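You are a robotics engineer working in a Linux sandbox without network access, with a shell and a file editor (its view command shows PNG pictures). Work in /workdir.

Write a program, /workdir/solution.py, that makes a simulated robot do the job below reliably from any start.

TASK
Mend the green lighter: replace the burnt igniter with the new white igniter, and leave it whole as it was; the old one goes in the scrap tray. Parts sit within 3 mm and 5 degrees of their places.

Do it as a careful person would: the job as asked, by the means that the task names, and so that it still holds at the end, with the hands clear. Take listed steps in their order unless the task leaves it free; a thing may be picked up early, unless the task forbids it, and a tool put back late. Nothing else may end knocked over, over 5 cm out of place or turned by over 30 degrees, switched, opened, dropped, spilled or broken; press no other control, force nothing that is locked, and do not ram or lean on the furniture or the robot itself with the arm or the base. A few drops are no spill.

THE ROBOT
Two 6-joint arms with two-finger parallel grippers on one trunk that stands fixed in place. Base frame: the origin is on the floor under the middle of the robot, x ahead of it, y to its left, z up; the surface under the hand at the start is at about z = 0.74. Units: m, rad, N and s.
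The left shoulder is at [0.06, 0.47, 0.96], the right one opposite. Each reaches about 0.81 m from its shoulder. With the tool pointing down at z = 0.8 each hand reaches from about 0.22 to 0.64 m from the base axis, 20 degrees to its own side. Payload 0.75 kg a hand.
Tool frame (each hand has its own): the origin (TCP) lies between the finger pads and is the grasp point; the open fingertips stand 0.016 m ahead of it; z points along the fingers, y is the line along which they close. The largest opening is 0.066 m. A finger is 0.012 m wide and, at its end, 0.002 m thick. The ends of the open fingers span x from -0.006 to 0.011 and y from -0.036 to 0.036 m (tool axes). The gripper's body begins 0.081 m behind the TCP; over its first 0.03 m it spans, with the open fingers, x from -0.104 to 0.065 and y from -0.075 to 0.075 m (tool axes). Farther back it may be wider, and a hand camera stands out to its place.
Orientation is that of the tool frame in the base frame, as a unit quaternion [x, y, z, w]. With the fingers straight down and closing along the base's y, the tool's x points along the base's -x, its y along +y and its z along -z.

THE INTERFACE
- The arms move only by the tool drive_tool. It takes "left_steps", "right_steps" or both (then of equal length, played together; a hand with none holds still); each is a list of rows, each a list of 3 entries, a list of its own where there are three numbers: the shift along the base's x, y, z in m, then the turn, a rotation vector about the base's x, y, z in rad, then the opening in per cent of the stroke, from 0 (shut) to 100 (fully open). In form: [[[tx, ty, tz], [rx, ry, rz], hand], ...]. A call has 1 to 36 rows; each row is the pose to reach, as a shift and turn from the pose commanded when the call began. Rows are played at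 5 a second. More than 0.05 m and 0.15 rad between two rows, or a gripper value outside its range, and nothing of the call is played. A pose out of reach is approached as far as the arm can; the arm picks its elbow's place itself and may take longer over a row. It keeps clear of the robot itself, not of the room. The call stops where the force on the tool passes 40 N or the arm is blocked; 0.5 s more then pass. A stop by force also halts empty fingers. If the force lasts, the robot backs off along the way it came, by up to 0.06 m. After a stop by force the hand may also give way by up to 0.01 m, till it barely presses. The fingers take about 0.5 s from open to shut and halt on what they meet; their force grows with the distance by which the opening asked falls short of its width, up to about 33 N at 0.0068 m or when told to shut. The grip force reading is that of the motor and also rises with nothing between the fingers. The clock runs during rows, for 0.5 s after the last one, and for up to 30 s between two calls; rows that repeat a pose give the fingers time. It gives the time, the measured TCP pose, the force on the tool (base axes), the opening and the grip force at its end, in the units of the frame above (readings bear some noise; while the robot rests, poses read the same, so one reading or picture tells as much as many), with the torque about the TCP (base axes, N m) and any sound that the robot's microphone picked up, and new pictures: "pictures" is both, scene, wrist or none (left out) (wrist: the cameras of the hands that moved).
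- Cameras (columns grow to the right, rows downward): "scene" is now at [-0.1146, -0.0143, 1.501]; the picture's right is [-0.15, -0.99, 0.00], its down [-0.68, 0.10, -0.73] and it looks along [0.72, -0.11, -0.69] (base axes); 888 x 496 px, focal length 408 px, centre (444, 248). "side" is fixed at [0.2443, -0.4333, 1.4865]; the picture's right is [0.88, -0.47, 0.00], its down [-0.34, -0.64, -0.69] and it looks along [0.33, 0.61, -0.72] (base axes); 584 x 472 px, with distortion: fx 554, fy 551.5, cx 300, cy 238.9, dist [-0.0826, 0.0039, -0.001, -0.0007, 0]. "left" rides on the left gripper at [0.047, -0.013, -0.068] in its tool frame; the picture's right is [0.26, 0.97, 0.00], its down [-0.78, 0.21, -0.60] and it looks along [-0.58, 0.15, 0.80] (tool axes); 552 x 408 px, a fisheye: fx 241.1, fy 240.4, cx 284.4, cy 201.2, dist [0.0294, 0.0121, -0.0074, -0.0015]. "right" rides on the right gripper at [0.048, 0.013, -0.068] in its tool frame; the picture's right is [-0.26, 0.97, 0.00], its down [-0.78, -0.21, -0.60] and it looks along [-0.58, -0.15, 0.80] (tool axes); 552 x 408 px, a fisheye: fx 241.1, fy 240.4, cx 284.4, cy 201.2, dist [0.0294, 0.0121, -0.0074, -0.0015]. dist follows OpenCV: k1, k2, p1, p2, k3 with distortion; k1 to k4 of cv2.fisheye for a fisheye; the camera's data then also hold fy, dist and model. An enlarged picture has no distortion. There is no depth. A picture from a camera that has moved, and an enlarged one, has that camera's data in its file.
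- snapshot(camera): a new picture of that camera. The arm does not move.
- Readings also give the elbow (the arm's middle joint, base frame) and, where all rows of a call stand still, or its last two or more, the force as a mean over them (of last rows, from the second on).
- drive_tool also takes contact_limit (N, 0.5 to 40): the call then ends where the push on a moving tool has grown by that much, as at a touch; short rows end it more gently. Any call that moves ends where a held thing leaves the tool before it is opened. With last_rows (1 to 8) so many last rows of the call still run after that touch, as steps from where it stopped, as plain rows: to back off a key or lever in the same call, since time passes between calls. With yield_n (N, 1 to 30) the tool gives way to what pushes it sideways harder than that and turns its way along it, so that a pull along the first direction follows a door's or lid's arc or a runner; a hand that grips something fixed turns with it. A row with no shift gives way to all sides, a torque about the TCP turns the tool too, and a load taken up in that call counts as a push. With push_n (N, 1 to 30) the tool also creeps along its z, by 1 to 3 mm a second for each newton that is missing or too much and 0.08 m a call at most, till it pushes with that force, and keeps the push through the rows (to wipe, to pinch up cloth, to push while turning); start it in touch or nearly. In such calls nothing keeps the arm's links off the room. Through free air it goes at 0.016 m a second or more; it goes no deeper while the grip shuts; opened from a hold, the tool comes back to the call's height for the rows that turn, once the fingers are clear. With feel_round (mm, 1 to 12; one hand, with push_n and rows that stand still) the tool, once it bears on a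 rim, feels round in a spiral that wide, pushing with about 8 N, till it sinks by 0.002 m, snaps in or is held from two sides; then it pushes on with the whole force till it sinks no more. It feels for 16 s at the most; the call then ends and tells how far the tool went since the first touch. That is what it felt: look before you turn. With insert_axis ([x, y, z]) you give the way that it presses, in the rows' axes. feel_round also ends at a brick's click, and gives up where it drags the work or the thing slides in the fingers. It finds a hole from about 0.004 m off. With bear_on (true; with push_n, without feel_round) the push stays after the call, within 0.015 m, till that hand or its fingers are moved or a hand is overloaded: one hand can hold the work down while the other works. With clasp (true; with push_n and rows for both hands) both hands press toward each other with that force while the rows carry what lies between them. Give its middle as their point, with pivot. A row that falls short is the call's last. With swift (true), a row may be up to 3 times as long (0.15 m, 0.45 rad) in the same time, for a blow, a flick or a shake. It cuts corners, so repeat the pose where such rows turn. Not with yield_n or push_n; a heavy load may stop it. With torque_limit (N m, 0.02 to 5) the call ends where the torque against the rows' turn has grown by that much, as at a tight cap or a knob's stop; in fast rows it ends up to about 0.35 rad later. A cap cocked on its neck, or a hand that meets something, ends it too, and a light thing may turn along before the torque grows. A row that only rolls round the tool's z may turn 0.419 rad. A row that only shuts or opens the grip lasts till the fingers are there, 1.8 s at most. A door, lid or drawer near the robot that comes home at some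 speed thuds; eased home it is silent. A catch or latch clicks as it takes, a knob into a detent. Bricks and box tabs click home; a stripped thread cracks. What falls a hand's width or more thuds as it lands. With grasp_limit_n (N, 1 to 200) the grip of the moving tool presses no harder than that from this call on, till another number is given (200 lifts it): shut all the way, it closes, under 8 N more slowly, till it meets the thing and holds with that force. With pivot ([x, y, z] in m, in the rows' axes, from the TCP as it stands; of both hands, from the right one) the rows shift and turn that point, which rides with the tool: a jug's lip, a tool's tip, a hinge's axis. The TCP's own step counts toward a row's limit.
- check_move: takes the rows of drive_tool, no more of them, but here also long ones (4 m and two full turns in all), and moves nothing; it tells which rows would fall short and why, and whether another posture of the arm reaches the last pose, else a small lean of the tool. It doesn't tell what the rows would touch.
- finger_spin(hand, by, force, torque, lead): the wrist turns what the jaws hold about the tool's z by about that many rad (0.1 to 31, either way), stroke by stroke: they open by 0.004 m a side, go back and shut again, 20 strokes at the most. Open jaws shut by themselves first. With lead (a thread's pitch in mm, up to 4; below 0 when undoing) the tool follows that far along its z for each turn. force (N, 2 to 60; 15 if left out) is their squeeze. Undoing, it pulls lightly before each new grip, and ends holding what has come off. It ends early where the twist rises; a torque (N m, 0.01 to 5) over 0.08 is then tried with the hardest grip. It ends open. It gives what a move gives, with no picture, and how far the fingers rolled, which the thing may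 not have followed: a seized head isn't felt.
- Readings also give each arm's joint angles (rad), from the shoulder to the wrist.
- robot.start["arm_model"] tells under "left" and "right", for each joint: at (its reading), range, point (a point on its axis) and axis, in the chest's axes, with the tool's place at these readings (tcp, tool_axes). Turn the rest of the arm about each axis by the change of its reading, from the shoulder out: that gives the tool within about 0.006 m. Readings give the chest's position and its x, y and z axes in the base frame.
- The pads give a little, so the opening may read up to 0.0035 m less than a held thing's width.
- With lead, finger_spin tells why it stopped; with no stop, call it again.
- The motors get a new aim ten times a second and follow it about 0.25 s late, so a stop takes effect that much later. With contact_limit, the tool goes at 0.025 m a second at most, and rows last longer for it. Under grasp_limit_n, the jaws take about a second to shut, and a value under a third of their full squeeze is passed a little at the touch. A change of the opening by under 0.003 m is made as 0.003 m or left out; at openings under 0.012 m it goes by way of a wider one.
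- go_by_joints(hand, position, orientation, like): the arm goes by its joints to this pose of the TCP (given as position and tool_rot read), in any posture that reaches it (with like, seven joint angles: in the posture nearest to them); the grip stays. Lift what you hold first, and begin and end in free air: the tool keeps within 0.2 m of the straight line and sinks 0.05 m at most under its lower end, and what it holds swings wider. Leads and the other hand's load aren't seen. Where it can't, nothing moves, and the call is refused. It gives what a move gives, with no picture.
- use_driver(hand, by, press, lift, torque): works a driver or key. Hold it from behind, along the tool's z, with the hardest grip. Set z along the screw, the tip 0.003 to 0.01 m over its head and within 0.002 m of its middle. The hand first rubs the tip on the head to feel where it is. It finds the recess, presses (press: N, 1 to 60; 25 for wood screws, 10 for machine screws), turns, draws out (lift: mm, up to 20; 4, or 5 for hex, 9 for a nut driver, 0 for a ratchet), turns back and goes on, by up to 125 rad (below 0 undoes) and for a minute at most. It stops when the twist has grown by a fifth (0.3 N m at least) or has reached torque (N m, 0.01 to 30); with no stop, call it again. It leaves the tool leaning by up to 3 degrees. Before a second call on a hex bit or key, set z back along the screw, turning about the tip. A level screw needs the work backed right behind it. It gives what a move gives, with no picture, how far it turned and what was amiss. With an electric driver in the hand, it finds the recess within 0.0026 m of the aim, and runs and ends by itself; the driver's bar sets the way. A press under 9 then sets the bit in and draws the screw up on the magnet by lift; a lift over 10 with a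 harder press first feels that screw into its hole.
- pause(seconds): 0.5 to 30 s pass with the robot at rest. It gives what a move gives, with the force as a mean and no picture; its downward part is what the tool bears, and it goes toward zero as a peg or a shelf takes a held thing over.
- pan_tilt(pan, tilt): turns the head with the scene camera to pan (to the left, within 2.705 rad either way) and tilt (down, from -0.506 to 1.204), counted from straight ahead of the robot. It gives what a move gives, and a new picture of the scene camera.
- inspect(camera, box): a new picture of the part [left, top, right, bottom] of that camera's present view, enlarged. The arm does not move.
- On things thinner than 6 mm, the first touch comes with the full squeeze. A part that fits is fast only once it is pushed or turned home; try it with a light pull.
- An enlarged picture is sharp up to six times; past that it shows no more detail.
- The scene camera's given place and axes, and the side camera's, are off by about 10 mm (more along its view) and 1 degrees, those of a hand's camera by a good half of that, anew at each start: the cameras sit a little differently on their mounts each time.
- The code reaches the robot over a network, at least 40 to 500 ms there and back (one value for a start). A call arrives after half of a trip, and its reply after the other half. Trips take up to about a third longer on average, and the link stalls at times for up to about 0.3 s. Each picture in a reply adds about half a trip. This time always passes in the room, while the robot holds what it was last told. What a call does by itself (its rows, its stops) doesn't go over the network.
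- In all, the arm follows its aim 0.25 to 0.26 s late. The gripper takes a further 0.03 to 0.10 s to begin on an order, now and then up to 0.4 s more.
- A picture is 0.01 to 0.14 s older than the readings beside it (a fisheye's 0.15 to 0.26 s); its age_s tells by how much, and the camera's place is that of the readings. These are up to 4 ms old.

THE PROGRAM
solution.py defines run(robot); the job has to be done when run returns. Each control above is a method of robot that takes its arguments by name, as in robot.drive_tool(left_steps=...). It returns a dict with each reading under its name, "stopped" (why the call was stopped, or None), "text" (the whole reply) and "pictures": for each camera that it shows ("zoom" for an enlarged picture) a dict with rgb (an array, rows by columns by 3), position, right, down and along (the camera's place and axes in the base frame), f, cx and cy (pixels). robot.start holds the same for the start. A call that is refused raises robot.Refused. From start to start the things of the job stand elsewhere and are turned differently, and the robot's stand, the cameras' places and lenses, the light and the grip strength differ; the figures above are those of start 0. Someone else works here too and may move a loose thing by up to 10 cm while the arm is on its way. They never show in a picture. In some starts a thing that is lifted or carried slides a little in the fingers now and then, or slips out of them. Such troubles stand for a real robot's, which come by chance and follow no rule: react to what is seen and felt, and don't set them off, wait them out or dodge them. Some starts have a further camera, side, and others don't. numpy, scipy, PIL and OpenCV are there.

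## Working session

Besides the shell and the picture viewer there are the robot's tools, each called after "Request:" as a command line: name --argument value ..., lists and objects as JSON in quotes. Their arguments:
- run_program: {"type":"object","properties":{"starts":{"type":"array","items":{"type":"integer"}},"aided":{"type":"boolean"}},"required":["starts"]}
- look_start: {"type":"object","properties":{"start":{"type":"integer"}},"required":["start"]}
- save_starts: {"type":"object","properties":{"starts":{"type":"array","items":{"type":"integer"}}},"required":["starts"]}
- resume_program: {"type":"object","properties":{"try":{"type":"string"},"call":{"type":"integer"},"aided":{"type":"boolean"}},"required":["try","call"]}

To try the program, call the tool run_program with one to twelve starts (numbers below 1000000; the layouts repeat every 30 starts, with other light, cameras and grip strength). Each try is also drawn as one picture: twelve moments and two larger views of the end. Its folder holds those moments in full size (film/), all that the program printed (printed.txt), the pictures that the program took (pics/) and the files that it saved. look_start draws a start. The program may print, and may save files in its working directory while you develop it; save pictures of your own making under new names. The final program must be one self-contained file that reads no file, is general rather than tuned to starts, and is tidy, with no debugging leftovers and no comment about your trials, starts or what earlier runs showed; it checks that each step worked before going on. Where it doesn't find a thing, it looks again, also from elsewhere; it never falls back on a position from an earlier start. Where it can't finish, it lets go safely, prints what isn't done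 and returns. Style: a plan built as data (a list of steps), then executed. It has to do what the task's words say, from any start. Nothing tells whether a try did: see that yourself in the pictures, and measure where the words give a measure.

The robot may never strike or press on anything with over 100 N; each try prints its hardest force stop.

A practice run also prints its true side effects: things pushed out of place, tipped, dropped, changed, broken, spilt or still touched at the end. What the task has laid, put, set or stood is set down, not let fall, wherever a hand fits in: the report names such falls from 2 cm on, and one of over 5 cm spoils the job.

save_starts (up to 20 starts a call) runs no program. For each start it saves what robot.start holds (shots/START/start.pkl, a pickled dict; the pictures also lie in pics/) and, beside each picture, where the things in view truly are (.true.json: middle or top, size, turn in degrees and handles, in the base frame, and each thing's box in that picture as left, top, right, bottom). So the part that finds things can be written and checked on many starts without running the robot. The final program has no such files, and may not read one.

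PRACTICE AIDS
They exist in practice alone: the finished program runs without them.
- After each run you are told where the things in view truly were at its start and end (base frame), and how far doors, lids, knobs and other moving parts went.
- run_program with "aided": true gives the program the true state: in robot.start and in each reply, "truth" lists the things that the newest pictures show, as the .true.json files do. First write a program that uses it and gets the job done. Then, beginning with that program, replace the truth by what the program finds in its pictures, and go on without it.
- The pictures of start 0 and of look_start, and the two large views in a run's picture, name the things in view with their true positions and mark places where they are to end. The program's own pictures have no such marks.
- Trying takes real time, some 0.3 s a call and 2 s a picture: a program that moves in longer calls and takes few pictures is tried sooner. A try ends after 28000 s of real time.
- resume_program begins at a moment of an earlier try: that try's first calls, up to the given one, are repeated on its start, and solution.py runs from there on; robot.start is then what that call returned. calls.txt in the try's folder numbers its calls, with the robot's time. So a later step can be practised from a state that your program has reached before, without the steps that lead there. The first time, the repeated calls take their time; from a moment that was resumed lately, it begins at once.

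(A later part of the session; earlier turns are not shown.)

```bash
cd /workdir && cat src/f_job.py
```

```text
# ---------------------------------------------------------------- the job

# Where the fingertips take a thing, in its frame; how thick it is there; how far the jaws open for it. In mm.
Grip = namedtuple("Grip", "point width opening")
BARREL_GRIP = Grip((BARREL_X, -44, 6), 9.7, 30)
IGNITER_GRIP, IGNITER_SEAT = Grip((0, -1, 6.8), 10.7, 22), at(6.2, 63.2, 9)
HEADING, LEAN = {"left": -90, "right": 90}, 24
REST = {"left": at(330, 340, 900, pointing(-90, LEAN)), "right": at(330, -300, 900, pointing(90, LEAN))}
HOVER, CRUISE_Z = 0.05, BOARD_Z + 0.034


class Job:
    """The robot's skills. Each can be run again after a failure, and goes on from how things then lie."""

    def __init__(self, robot):
        self.link = Link(robot)
        self.left, self.right = self.arms = self.link.arms
        self.board = Part("board", BOARD)
        self.tray = Part("scrap tray", TRAY)
        self.lighter = Part("lighter", COVER, Grip((-0.6, 52, 7), 48.5, 66))
        self.collar = Part("collar", COLLAR, Grip((0, 0, 8), 23.5, 41), 0, at(BARREL_X, COLLAR_ON, 0))
        self.cover = Part("cover", COVER, Grip((1.8, 22, 17), 50, 66), SEAM, Pose())
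        self.trigger = Part("trigger", TRIGGER, Grip((2.45, 31, 16.5), 29.8, 41), 6, Pose())
        self.burnt = Part("burnt igniter", BURNT, IGNITER_GRIP, 0, IGNITER_SEAT)
        self.new = Part("new igniter", NEW, IGNITER_GRIP, 0, IGNITER_SEAT)
        self.parts = [self.board, self.tray, self.lighter, self.collar, self.cover, self.trigger, self.burnt, self.new]
        self.tracker = Tracker(self.arms, self.parts)
        for part in (self.collar, self.cover, self.trigger, self.burnt):
            part.frame, part.bearer = part.seat, self.lighter
        self.places, self.grips, self.collar_y = {}, {}, COLLAR_ON

    # ------------------------------------------------------------ seeing

    def floor(self, point):
        """The height of the surface under a point."""
        for part, half, z in ((self.tray, (0.042, 0.047), BOARD_Z + TRAY_FLOOR), (self.board, (0.13, 0.32), BOARD_Z)):
            if part.frame and np.all(np.abs(part.pose.inv()(point)[:2]) < half):
                return z
        return TABLE_Z

    def floor_under(self, part, pose):
        return BOARD_Z if part in (self.board, self.tray) else self.floor(pose(part.middle))

    def lay(self, part, pose, **doubt):
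        self.tracker.lay(part, pose, self.floor_under(part, pose), **doubt)

    def snapshot(self, arm):
        return Picture(self.link.call("snapshot", camera=arm.hand)["pictures"][arm.hand])

    def view(self, arm, picture, part):
        """The picture without what the fingers, and other parts in them, hide of this part."""
        picture.pose = arm.pose @ arm.mount
        loads = [other.body for other in self.parts if other.bearer is arm and other is not part]
        return picture.without(*self.left.fingers, *self.right.fingers, *loads)

    def refit(self, arm, picture, part):
        """Corrects the pose of a part that is about where it is thought to be; says whether it is."""
        view = self.view(arm, picture, part)
        for shift, reach, least in ((0.001, 4, 0.7), (0.004, 11, 0.6), (0.008, 24, 0.6)):
            self.tracker.loosen(part, shift / (4 if part.held and reach == 4 else 1))
            if self.tracker.fit(arm, view, part, reach, least):
                return True
        return False

    def look(self, arm, *parts):
        picture = self.snapshot(arm)
        for part in parts:
            if not self.refit(arm, picture, part):
                raise Trouble(f"the {part.name} isn't where it should be")
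        self.tracker.fit(arm, self.view(arm, picture, self.board), self.board, 6, 0.6)

    def seek(self, picture, part, centre, radius):
        """Where the part lies in a picture, or None."""
        floor, pose = self.floor_under(part, Pose(centre - part.middle)), None
        for _ in range(2):
            score, pose = picture.seek(part.shape, np.r_[centre[:2], floor - part.foot], radius)
            if floor == self.floor_under(part, pose):
                break
            floor = self.floor_under(part, pose)
        self.score = score
        return pose if score > 0.45 else None

    def alone_in(self, picture, part):
        """The picture without the other known things that could be taken for this part."""
        others = [other for other in self.parts[2:] if other is not part and other.frame and not other.bearer]
        return picture.without(*(other.body for other in others))

    def find(self, arm, part):
        """Seeks a lying part all round the place where it was; says whether it was found."""
        picture, before = self.snapshot(arm), part.pose
        self.tracker.fit(arm, self.view(arm, picture, self.board), self.board, 11, 0.6)
        pose = self.seek(self.alone_in(self.view(arm, picture, part), part), part, before(part.middle), 0.125)
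        if pose:
            self.lay(part, pose)
            if part is self.tray or self.refit(arm, picture, part):
                return True
            self.lay(part, before)
        return False

    def search(self, parts, centre, radius):
        """Seeks lying parts with the head's camera."""
        for arm in self.arms[::-1]:
            self.rest(arm)
        for pan in (0.0, 0.4, -0.4):
            picture = Picture(self.link.call("pan_tilt", pan=pan, tilt=0.85)["pictures"]["scene"])
            for part in list(parts):
                pose = self.seek(picture, part, centre, radius)
                if pose:
                    self.lay(part, pose, shift=0.03, turn=0.04)
                    parts = [other for other in parts if other is not part]
            if not parts:
                return
        raise Trouble(f"the {parts[0].name} can't be found")

    def locate(self, arm, part):
        """Finds a lying part: from near by, from farther off, and at last with the head's camera."""
        side = 1 if arm is self.left else -1
        for attempt in range(2):
            for x, y, z in ((0, 35, 90), (-20, 60, 160), (-70, 0, 160), (-40, 130, 200)):
                arm.move(at(x, side * y, z, REST[arm.hand].R).shifted(part.pose(part.middle)),
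                         None if arm in self.grips else STROKE)
                if self.find(arm, part):
                    return
            if attempt == 0:
                self.search([part], part.pose(part.middle), 0.2)
        raise Trouble(f"the {part.name} can't be made out")

    # ------------------------------------------------------------ handling

    def load(self, arm):
        return next((part for part in self.parts if part.bearer is arm), None)

    def rest(self, arm):
        if np.linalg.norm(arm.pose.p - REST[arm.hand].p) > 0.04:
            arm.move(REST[arm.hand])

    def alone(self, hand):
        """This hand's arm, once the other is out of its way."""
        arm, other = self.arms if hand == "left" else self.arms[::-1]
        self.rest(other)
        return arm

    def grasp(self, arm, part, grip):
        """The fingertips' pose for a grip, in the part's frame: the usual one, or else one within reach."""
        turned = abs(part.pose.yaw) > np.pi / 2
        for lean in (LEAN, 35, 12, 0):
            pose = at(*grip.point, pointing(HEADING[arm.hand] + 180 * turned, lean))
            if all(arm.joints_for((part.pose @ pose).raised(z), arm.q) is not None for z in (0, HOVER)):
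                return pose
        raise Trouble(f"the {part.name} is out of reach")

    def holds(self, arm):
        return arm in self.grips and abs(arm.width - self.grips[arm].width * MM) < 3 * MM

    def take(self, arm, part, grip=None):
        """Shuts the jaws on a part; one that sits in the lighter is aimed at by the lighter's outline."""
        grip, guide = grip or part.grip, part.bearer or part
        if not self.grips:
            self.locate(arm, guide)
        grasp = self.grasp(arm, part, grip)
        for height in (HOVER, 0.026):
            arm.move((part.pose @ grasp).raised(height), grip.opening * MM)
            self.look(arm, guide)
        for _ in range(4):
            for height in (0.013, 0.004, 0.0):
                arm.move((part.pose @ grasp).raised(height))
            self.look(arm, guide)
            miss = part.pose.inv()(arm.pose.p) - grasp.p
            if np.all(np.abs(miss) < np.array([1.8, 2.5, 1.2]) * MM):
                break
        arm.jaws(0.0)
        self.grips[arm] = grip
        if not self.holds(arm):
            raise Trouble(f"the {part.name} isn't between the jaws")

    def carry(self, arm, pose, free=True):
        """Moves so that the part in the hand comes to this pose."""
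        part = self.load(arm)
        arm.move(pose @ part.frame.inv(), free=free)
        if not self.holds(arm):
            raise Trouble(f"the {part.name} slipped out of the fingers")

    def cruising(self, part, pose):
        return pose.raised(CRUISE_Z - part.foot - pose.p[2])

    def lift(self, arm):
        part = self.load(arm)
        start = part.pose
        if start.p[2] + part.foot < CRUISE_Z - 0.012:
            for height in (0.004, 0.012):
                self.carry(arm, start.raised(height), free=False)
            self.carry(arm, self.cruising(part, start))

    def pick(self, arm, part):
        if part.bearer is not arm:
            self.take(arm, part)
            self.tracker.hold(part, arm)
            self.look(arm, part)
        self.lift(arm)

    def let_go(self, arm, opening):
        """Opens the jaws and rises from what they held."""
        self.grips.pop(arm, None)
        arm.jaws(opening * MM)
        start = arm.pose
        arm.move(start.raised(0.012), free=False)
        for _ in range(3):
            arm.move(start.raised(max(0.02, CRUISE_Z + 0.008 - start.p[2])))
            if arm.pose.p[2] > CRUISE_Z:
                break

    def lower(self, arm, place):
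        """Sets the part in the hand down flat at a place, and lets go."""
        part = self.load(arm)
        pose = Pose.flat(*place.p[:2], self.floor_under(part, place) - part.foot, place.yaw)
        for height in (0.014, 0.005):
            self.carry(arm, pose.raised(height))
        for depth in (0.0015, 0.004, 0.007):
            self.carry(arm, pose.raised(-depth), free=False)
            if part.pose.p[2] > pose.p[2] - depth + 0.0012:
                break
        self.lay(part, part.pose)
        self.let_go(arm, part.grip.opening)

    def set_down(self, arm, place):
        part = self.load(arm)
        self.carry(arm, self.cruising(part, place))
        self.look(arm, part)
        self.lower(arm, place)

    def strain(self, sense, sound):
        """The right hand pushes the collar along the barrel ever harder, and the left holds against it."""
        self.link.sounds.clear()
        bases, start = [arm.command for arm in self.arms], self.collar.pose.p - self.lighter.pose.p
        axis = sense * self.lighter.pose.R[:, 1]
        for force in range(4, 41, 3):
            for arm, base, sign in zip(self.arms, bases, (-1, 1)):
                arm.play([base + arm.torques(sign * force * axis)])
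            if self.link.heard(sound) or (self.collar.pose.p - self.lighter.pose.p - start) @ axis > 0.02:
                break
        return bases

    def slide_collar(self, places):
        for y in places:
            self.carry(self.right, self.lighter.pose @ at(BARREL_X, y, 0.7), free=y < -50)

    def hold_by_both_ends(self):
        self.take(self.alone("left"), self.lighter)
        if not self.collar.bearer:
            self.right.move(self.lighter.pose @ at(BARREL_X, -35, 65, REST["right"].R))
            self.look(self.right, self.lighter)
            self.lay(self.collar, self.lighter.pose @ at(BARREL_X, self.collar_y, 0))
        self.take(self.right, self.collar)
        self.tracker.hold(self.lighter, self.left)
        self.tracker.hold(self.collar, self.right)
        self.look(self.left, self.lighter)

    def release_both_ends(self):
        self.collar_y = self.lighter.pose.inv()(self.collar.pose.p)[1] / MM
        self.lay(self.collar, self.collar.pose)
        if self.collar_y > COLLAR_ON - 15:
            self.collar.frame, self.collar.bearer = self.collar.seat, self.lighter
        self.let_go(self.right, self.collar.grip.opening)
        self.lay(self.lighter, self.lighter.pose)
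        self.let_go(self.left, self.lighter.grip.opening)

    def regroup(self):
        """After a failure: sets down what the hands hold, and takes them clear of the work."""
        if self.collar.held:
            self.release_both_ends()
        for arm in self.arms[::-1]:
            part = self.load(arm)
            if part and self.holds(arm):
                self.lift(arm)
                self.carry(arm, self.cruising(part, self.places[part]))
                self.lower(arm, self.places[part])
            else:
                if part:
                    self.lay(part, part.pose)
                if arm in self.grips or arm.pose.p[2] < CRUISE_Z:
                    self.let_go(arm, min(66, arm.width / MM + 12))

    # ------------------------------------------------------------ the steps

    def survey(self):
        """Finds the things, and how the hand cameras and the arms' readings are off."""
        things = [self.board, self.tray, self.lighter, self.new]
        self.search(things, np.array([0.48, 0.05, 0]), 0.35)
        for part in things[1:]:
            part.attach(self.board, part.pose)
        for hand, side in (("right", -1), ("left", 1)):
            arm = self.alone(hand)
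            for offset, reach in (((-0.12, 0.18 * side, 0.19), 48), ((-0.10, 0.12 * side, 0.11), 24)):
                arm.move(Pose(self.board.pose.p + offset, REST[hand].R), STROKE)
                picture = self.snapshot(arm)
                arm.mount = find_mount(picture, hand, arm.width) or arm.mount
                if not self.tracker.fit(arm, self.view(arm, picture, self.board), self.board, reach, 0.5):
                    raise Trouble("the board can't be made out")
            if arm.mount is MOUNT[hand]:
                raise Trouble(f"the {hand} camera doesn't show the fingers")
        for part in things[1:]:
            self.lay(part, part.pose, shift=0.01)
        edge = self.board.body[:, 0].min()
        bench = Pose.flat(min(0.36, edge - 0.065), -0.04, TABLE_Z, 0)
        self.places = {self.lighter: bench, self.cover: bench @ at(0, 230, 0), self.trigger: bench @ at(-65, -50, 0),
                       self.burnt: bench @ at(-65, -90, 0), self.new: bench @ at(-65, 120, 0)}

    def fetch_lighter(self):
        arm = self.alone("left")
        self.take(arm, self.lighter)
        self.places.setdefault("home", self.lighter.pose)
        self.tracker.hold(self.lighter, arm)
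        self.look(arm, self.lighter)
        self.lift(arm)
        self.set_down(arm, self.places[self.lighter])
        self.look(arm, self.lighter)
        self.lighter.shape = COVER + BARREL

    def pull_collar(self):
        self.hold_by_both_ends()
        if self.lighter.pose.inv()(self.collar.pose.p)[1] > (COLLAR_ON - 10) * MM:
            bases = self.strain(-1, "pop")
            self.left.play([bases[0]])
        self.slide_collar((-70, -100, COLLAR_OFF))
        self.release_both_ends()
        if self.collar_y > COLLAR_OFF + 15:
            raise Trouble("the collar doesn't come off")

    def pry_cover(self):
        """The right hand holds the barrel down while the left pulls at the cover's front."""
        left, right, cover = self.left, self.right, self.cover
        if cover.bearer is not self.lighter:
            return
        self.take(self.alone("right"), self.lighter, BARREL_GRIP)
        slack = right.command
        right.play([slack + 0.05 * Arm.SHOULDER])
        self.take(left, cover)
        cover.attach(left, cover.pose)
        self.link.sounds.clear()
        base = left.command
        for pull in np.arange(0.049, 0.125, 0.009):
            left.play([base - pull * Arm.SHOULDER])
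            if self.link.heard("pop"):
                break
        else:
            left.play([base])
            cover.frame, cover.bearer = cover.seat, self.lighter
            raise Trouble("the cover doesn't come off")
        self.tracker.hold(cover, left)
        self.lighter.shape = SHELL + BARREL
        self.carry(left, self.cruising(cover, self.lighter.pose))
        right.play([slack])
        self.let_go(right, BARREL_GRIP.opening)

    def put_aside(self, hand, name):
        arm, part = self.alone(hand), getattr(self, name)
        self.pick(arm, part)
        self.set_down(arm, self.places[part])
        self.look(arm, part)

    def scrap(self, hand, name):
        arm, part = self.alone(hand), getattr(self, name)
        self.pick(arm, part)
        self.locate(arm, self.tray)
        spot = Pose.flat(*self.tray.pose.p, 0)
        self.carry(arm, self.cruising(part, spot))
        self.lower(arm, spot)

    def insert(self, arm, part, entry, aside=None):
        """Lowers the part in the hand into its seat, which begins `entry` above it, and lets go.

        A part that would hide the lighter is held `aside` for the look.
        """
        seat = lambda: self.lighter.pose @ part.seat
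        miss = lambda: seat().inv()(part.pose.p)
        for _ in range(5):
            self.carry(arm, self.cruising(part, seat() @ aside if aside else seat()))
            self.look(arm, part, self.lighter)
            if aside:
                self.carry(arm, self.cruising(part, seat()))
            self.carry(arm, seat().raised(entry + 0.009))
            self.look(arm, part, *[self.lighter] * (not aside))
            for _ in range(4):
                self.carry(arm, seat().raised(entry + 0.002))
                if np.linalg.norm(miss()[:2]) < 0.9 * MM:
                    break
                self.carry(arm, seat().raised(entry + 0.009))
            for height in np.linspace(entry, -0.001, int(entry / 0.003) + 2)[1:]:
                self.carry(arm, seat().raised(height), free=False)
            if miss()[2] < 1.8 * MM:
                part.frame, part.bearer = part.seat, self.lighter
                return self.let_go(arm, part.grip.opening)
            self.lift(arm)
        raise Trouble(f"the {part.name} doesn't go into its seat")

    def fit(self, hand, name, entry):
        arm, part = self.alone(hand), getattr(self, name)
        self.pick(arm, part)
        self.locate(arm, self.lighter)
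        self.insert(arm, part, entry * MM)
        picture = self.snapshot(arm)
        self.tracker.lay(part, part.pose, part.pose.p[2] + part.foot)
        seen = self.refit(arm, picture, self.lighter) and self.refit(arm, picture, part)
        off = (self.lighter.pose @ part.seat).inv() @ part.pose
        self.off = off
        part.frame, part.bearer = part.seat, self.lighter
        if not seen or np.linalg.norm(off.p) > 2.5 * MM or off.angle > np.radians(4):
            raise Trouble(f"the {part.name} doesn't lie in its seat")

    def close_cover(self):
        arm, cover = self.alone("left"), self.cover
        self.pick(arm, cover)
        self.link.sounds.clear()
        self.insert(arm, cover, 9 * MM, at(62, 25, 0))
        self.lighter.shape = COVER + BARREL
        if not self.link.heard("snap"):
            self.press_cover(arm)

    def press_cover(self, arm):
        top = lambda: self.lighter.pose @ at(-2, 60, HEIGHT, pointing(HEADING[arm.hand], 0))
        arm.move(top().raised(0.025), 0.016)
        self.look(arm, self.lighter)
        for height in (0.008, 0.003):
            arm.move(top().raised(height))
        arm.move(top(), free=False)
        base = arm.command
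        for force in range(4, 32, 3):
            arm.play([base + arm.torques(-force * UP)])
            if self.link.heard("snap"):
                break
        arm.play([base])
        self.let_go(arm, 16)
        if not self.link.heard("snap"):
            raise Trouble("the cover doesn't snap shut")

    def push_collar(self):
        self.hold_by_both_ends()
        self.link.sounds.clear()
        self.slide_collar((-80, -55, -48, -42, -37, -33))
        if not self.link.heard("snap"):
            for arm, base in zip(self.arms, self.strain(1, "snap")):
                arm.play([base])
        self.release_both_ends()
        if not self.link.heard("snap"):
            raise Trouble("the collar doesn't snap on")
        self.lighter.shape = COVER

    def return_lighter(self):
        arm = self.alone("left")
        self.pick(arm, self.lighter)
        self.set_down(arm, self.places["home"])
        self.look(arm, self.lighter)

    def withdraw(self):
        for arm in self.arms:
            self.rest(arm)


# Each step: what it does, the skill, and the skill's arguments.
PLAN = [
    ("find the things", Job.survey),
    ("lay the lighter where both hands reach it", Job.fetch_lighter),
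    ("pull the collar off the case", Job.pull_collar),
    ("pry the cover off", Job.pry_cover),
    ("put the cover aside", Job.put_aside, "left", "cover"),
    ("take the trigger out", Job.put_aside, "right", "trigger"),
    ("put the burnt igniter in the scrap tray", Job.scrap, "right", "burnt"),
    ("fit the new igniter", Job.fit, "left", "new", 4),
    ("fit the trigger", Job.fit, "right", "trigger", 7),
    ("close the cover", Job.close_cover),
    ("push the collar home", Job.push_collar),
    ("put the lighter back", Job.return_lighter),
    ("take the hands clear", Job.withdraw),
]
ATTEMPTS = 4


def attempt(action, *arguments):
    """Runs an action; gives what went wrong, or None."""
    try:
        action(*arguments)
    except Trouble as trouble:
        return str(trouble)


def run(robot):
    job = Job(robot)
    for number, (title, skill, *arguments) in enumerate(PLAN):
        for _ in range(ATTEMPTS):
            trouble = attempt(skill, job, *arguments)
            if not trouble:
                break
            print(f"Trouble at '{title}': {trouble}.")
            any(not attempt(job.regroup) for _ in range(3))
        else:
            attempt(job.withdraw)
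            print("Not done:", "; ".join(step[0] for step in PLAN[number:]))
            return
    print("The lighter is mended.")
```

```bash
cd /workdir && cat dev/h.py dev/mk.sh dev/ov.py dev/refit.py dev/sub.py; ls runs | tail -8; ls runs/041_start1 | head -30
```

```text
# ------------- dev harness
import pickle, os, time, io
np.set_printoptions(linewidth=200,formatter=dict(float=lambda x:'%.1f'%x,int=lambda x:'%d'%x))
def fmt(p): return '%s%s'%(np.round(p.p*1e3,1),np.round(np.degrees(rotvec(p.R)),1))
LOG=open('log.txt','w'); LOOKS=[]; NC=[0]; TRUTH={}; RAW=[]
def log(*a): print('',file=LOG); print(*a,file=LOG,flush=True,end='')
_call=Link.call
def call(s,c,**k):
    NC[0]+=1
    class Spy:
        Refused=s.robot.Refused
        def __getattr__(_,n):
            def f(**kk):
                r=getattr(robot,n)(**kk); s.last=r; return r
            return f
    robot=s.robot; s.robot=Spy(); s.last=None
    try: return _call(s,c,**k)
    finally:
        s.robot=robot; r=s.last
        if r:
            for t in r.get('truth',[]):
                if 'centre' in t: TRUTH[t['name']]=t
            extra=[l[:150] for l in r['text'].splitlines() if not l.startswith(('left','right','chest','head','time','truth','pict'))]
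            if c=='drive_tool':
                a=s.arms['right_steps' in k]; h=a.hand
                print('\n  #%d t%.0f %s n%d tip%s F%s w%.1f %s'%(NC[0],r['time_s'],h[0].upper(),len(k[h+'_steps']),np.round(a.pose.p*1e3,1),np.round(r[h+'_contact_force']).astype(int),a.width*1e3,' '.join(extra)),end='',file=LOG)
            elif c=='snapshot': s.pos=list(r['pictures'][k['camera']]['position']); s.n=NC[0]
Link.call=call
_play=Arm.play
def play(s,*a,**k):
    _play(s,*a,**k); print(' e%s'%np.round((s.command-s.q)*1e3).astype(int),file=LOG,end='')
Arm.play=play
_move=Arm.move
def move(s,goal,opening=None,free=True):
    _move(s,goal,opening,free); print(' miss',np.round(goal.twist_to(s.pose)*[1e3,1e3,1e3,57.3,57.3,57.3],1),'' if free else 'touch',file=LOG,end='')
Arm.move=move
_fit=Tracker.fit
def fit(s,a,pic,part,reach,least):
    rel=a.pose.inv()@part.pose; t0=a.pose; ok=_fit(s,a,pic,part,reach,least); d=(a.pose@rel).twist_to(part.pose)*[1e3,1e3,1e3,57.3,57.3,57.3]
    log('    fit[%d] #%d %s %s%s r%d %s %.2f n%d chi%.0f d%s tipd%s'%(len(LOOKS),a.link.n,a.hand[0].upper(),part.name,'(held)'*part.held,reach,'ok' if ok else 'NO',*s.quality,np.round(d,1),np.round((a.pose.p-t0.p)*1e3,1)),fmt(part.pose) if ok and part.name!='board' else '')
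    c=a.pose@a.mount
    LOOKS.append(dict(hand=a.hand,position=a.link.pos,n=a.link.n,cam=(c.p,c.R),clear=np.packbits(pic.clear),part=part.name,pose=(part.pose.p,part.pose.R),shape=[(e.channel,e.rings,e.along,e.faint) for e in part.shape],truth=dict(TRUTH)))
    return ok
Tracker.fit=fit
_seek=Job.seek
def seek(s,pic,part,c,r):
    p=_seek(s,pic,part,c,r); log('    seek %s %.2f'%(part.name,s.score),fmt(p) if p else None); return p
Job.seek=seek
_mount=find_mount
def find_mount(p,h,w):
    m=_mount(p,h,w); log('    mount',h,m and fmt(MOUNT[h].inv()@m)); return m
def truth():
    log('   TRUTH',*['%s %s y%.0f t%.0f |'%(n[:9],np.round(np.array(t['centre'])*1e3).astype(int),t['yaw'],t['tilt']) for n,t in TRUTH.items() if 'gas l' not in n])
class Pk(pickle.Pickler):
    def persistent_id(s,o):
        for n in ('Pose','Part','Arm','Link','Job','Tracker','Chain','Edges','Grip'):
            if o is globals()[n]: return n
class Up(pickle.Unpickler):
    def persistent_load(s,n): return globals()[n]
def save(job,name):
    l=job.link; keep=l.robot,l.reply,l.last; l.robot=l.reply=l.last=None
    Pk(open(name,'wb')).dump((job,NC[0])); l.robot,l.reply,l.last=keep
def load(robot,name):
    job,NC[0]=Up(open('/workdir/runs/'+name,'rb')).load(); job.link.robot=robot; job.link.reply=robot.start; return job
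RESUME=None; LAST=99
def run(robot):
    job,first=(load(robot,'%s/state%d.pkl'%RESUME),RESUME[1]) if RESUME else (Job(robot),0)
    job.link.last=None; t0=time.process_time(); marks=[]
    try:
        for number,(title,skill,*arguments) in enumerate(PLAN):
            if number<first: continue
            save(job,'state%d.pkl'%number); marks.append('%d@%d'%(number,NC[0]))
            if number>LAST: break
            for _ in range(ATTEMPTS):
                log('=== %d %s (call %d)'%(number,title,NC[0]))
                trouble=attempt(skill,job,*arguments); truth()
                if hasattr(job,'off'): log('   off',fmt(job.off)); del job.off
                if not trouble: break
                print('TROUBLE',number,'call',NC[0],trouble[:160]); log('!!! TROUBLE',trouble)
                for _ in range(3):
                    t=attempt(job.regroup)
                    if not t: break
                    print('  regroup:',t[:100]); log('!!! regroup',t)
            else:
                attempt(job.withdraw); print('NOT DONE',number); break
        else: print('MENDED')
    finally:
        pickle.dump(LOOKS,open('looks.pkl','wb')); print(*marks,'cpu %.0f'%(time.process_time()-t0))
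#!/bin/bash
# usage: mk.sh ['python lines']
cd /workdir; cat src/[a-f]_*.py dev/h.py > solution.py; for f in "$@"; do echo "$f" >> solution.py; done; python3 -m py_compile solution.py
"""python3 dev/ov.py run cols scale fit-idx...   (overlay of logged fits -> /tmp/m.png)"""
import sys,glob,json,pickle
for f in sorted(glob.glob('/workdir/src/[a-f]_*.py')): exec(open(f).read())
np.set_printoptions(precision=4, suppress=True, linewidth=170)
def load(run):
    dd=glob.glob('/workdir/runs/%s*'%run)[0]; L=pickle.load(open(dd+'/looks.pkl','rb')); J=[(f,json.load(open(f))) for f in sorted(glob.glob(dd+'/pics/*[t].json'))]; k=0
    for l in L:
        for j in range(k,len(J)):
            if J[j][0].endswith(l['hand']+'.json') and np.allclose(J[j][1]['position'],l['position'],atol=1e-6): l['file']=J[j][0].replace('.json','.png'); l['data']=J[j][1]; k=j; break
    return L
def pic(l):
    p=Picture(dict(l['data'],rgb=cv2.imread(l['file'])[:,:,::-1])); p.pose=Pose(*l['cam']); p.clear=np.unpackbits(l['clear'])[:p.clear.size].reshape(p.clear.shape); return p
def shape(l): return [Edges(*e) for e in l['shape']]
def draw(p,sets,s=2,crop=True):
    im=cv2.resize(p.rgb.astype(np.uint8),None,fx=s,fy=s,interpolation=cv2.INTER_CUBIC); U=[]
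    for shape,pose in sets:
        for e in shape:
            X,sl,off,f=p.measure(e,pose,2); U+=list(p.project(X))
            for u,o,ff in zip(p.project(X),off,f): cv2.circle(im,tuple(np.round(((u+0.5)*s-0.5)*8).astype(int).tolist()),8,(255,255,0) if ff and abs(o)<1 else (255,0,255),-1,cv2.LINE_AA,3)
    if crop and U:
        a=(np.maximum(np.min(U,0)-40,0)*s).astype(int); b=((np.max(U,0)+40)*s).astype(int); im=im[a[1]:b[1],a[0]:b[0]]
    return np.ascontiguousarray(im)
def top(p,pose,x0,x1,y0,y1,z,res):
    X,Y=np.meshgrid(np.arange(x1,x0,-res),np.arange(y1,y0,-res),indexing='ij')
    uv=p.project(pose(np.stack([X,Y,np.full_like(X,z,dtype=float)],-1)*MM)).astype(np.float32)
    im=cv2.remap(p.rgb,uv[...,0],uv[...,1],cv2.INTER_CUBIC).clip(0,255).astype(np.uint8)
    for y in range(int(np.ceil(y0/10))*10,int(y1)+1,10): c=int((y1-y)/res); cv2.line(im,(c,0),(c,10),(255,255,0),1); cv2.putText(im,str(y),(c+2,22),0,0.4,(255,255,0),1)
    for x in range(int(np.ceil(x0/5))*5,int(x1)+1,5): r=int((x1-x)/res); cv2.line(im,(0,r),(10,r),(255,255,0),1); cv2.putText(im,str(x),(12,r+4),0,0.4,(255,255,0),1)
    return im
def sheet(ims,cols,out='/tmp/m.png'):
    h=max(i.shape[0] for i in ims); w=max(i.shape[1] for i in ims); ims=[np.pad(i,((0,h-i.shape[0]),(0,w-i.shape[1]),(0,0))) for i in ims]
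    while len(ims)%cols: ims.append(ims[0]*0)
    cv2.imwrite(out,np.vstack([np.hstack(ims[i:i+cols]) for i in range(0,len(ims),cols)])[:,:,::-1])
if __name__=='__main__' and len(sys.argv)>4:
    L=load(sys.argv[1]); ims=[]
    for i in sys.argv[4:]:
        l=L[int(i.rstrip('f'))]; im=draw(pic(l),[(shape(l),Pose(*l['pose']))],float(sys.argv[3]),not i.endswith('f')); cv2.putText(im,i,(4,14),0,0.5,(0,255,255),1); ims.append(im)
    sheet(ims,int(sys.argv[2]))
exec(open('/workdir/dev/ov.py').read().replace("__name__=='__main__'","False"))
def free_fit(p,shape,pose,sig=(.004,.004,.001,.004,.004,.03),reach=6):
    info=np.diag(1/np.array(sig)**2); p0=pose
    for r in [r for r in (11,8,6,4,3) if r<=reach]+[2,2]:
        ms=[p.measure(e,pose,r) for e in shape]; X,sl,off,f=map(np.concatenate,zip(*ms)); A=np.c_[sl,np.cross(X-pose.p,sl)]
        x,_=robust_fit(A,off,f*1.0,info,info@pose.twist_to(p0),r); pose=pose.nudged(x)
    res=A@x-off; g=f&(np.abs(res)<1)
    return pose,g.mean() if len(g) else 0,np.sqrt(np.mean(res[g]**2)) if g.any() else 0,len(g)
def sub(f,*pairs):
    f='/workdir/src/'+f if '/' not in f else f
    s=open(f).read()
    for a,b in pairs:
        assert s.count(a)==1,(f,a,s.count(a)); s=s.replace(a,b)
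    open(f,'w').write(s)
def between(f,a,b,new):
    f='/workdir/src/'+f; s=open(f).read(); assert s.count(a)==1,(a,s.count(a)); i=s.index(a); j=s.index(b,i); open(f,'w').write(s[:i]+new+s[j:])
037_start2
038_start1
039_start0
039_start1
040_start0
040_start1
041_start0
041_start1
calls.txt
film
film.png
log.txt
looks.pkl
pics
printed.txt
solution.py
state0.pkl
state1.pkl
state2.pkl
state3.pkl
state4.pkl
state5.pkl
state6.pkl
state7.pkl
state8.pkl
```

```bash
cd /workdir && sed -n '/step 8/,$p' runs/041_start1/log.txt | head -220
```

```text
(no output)
```

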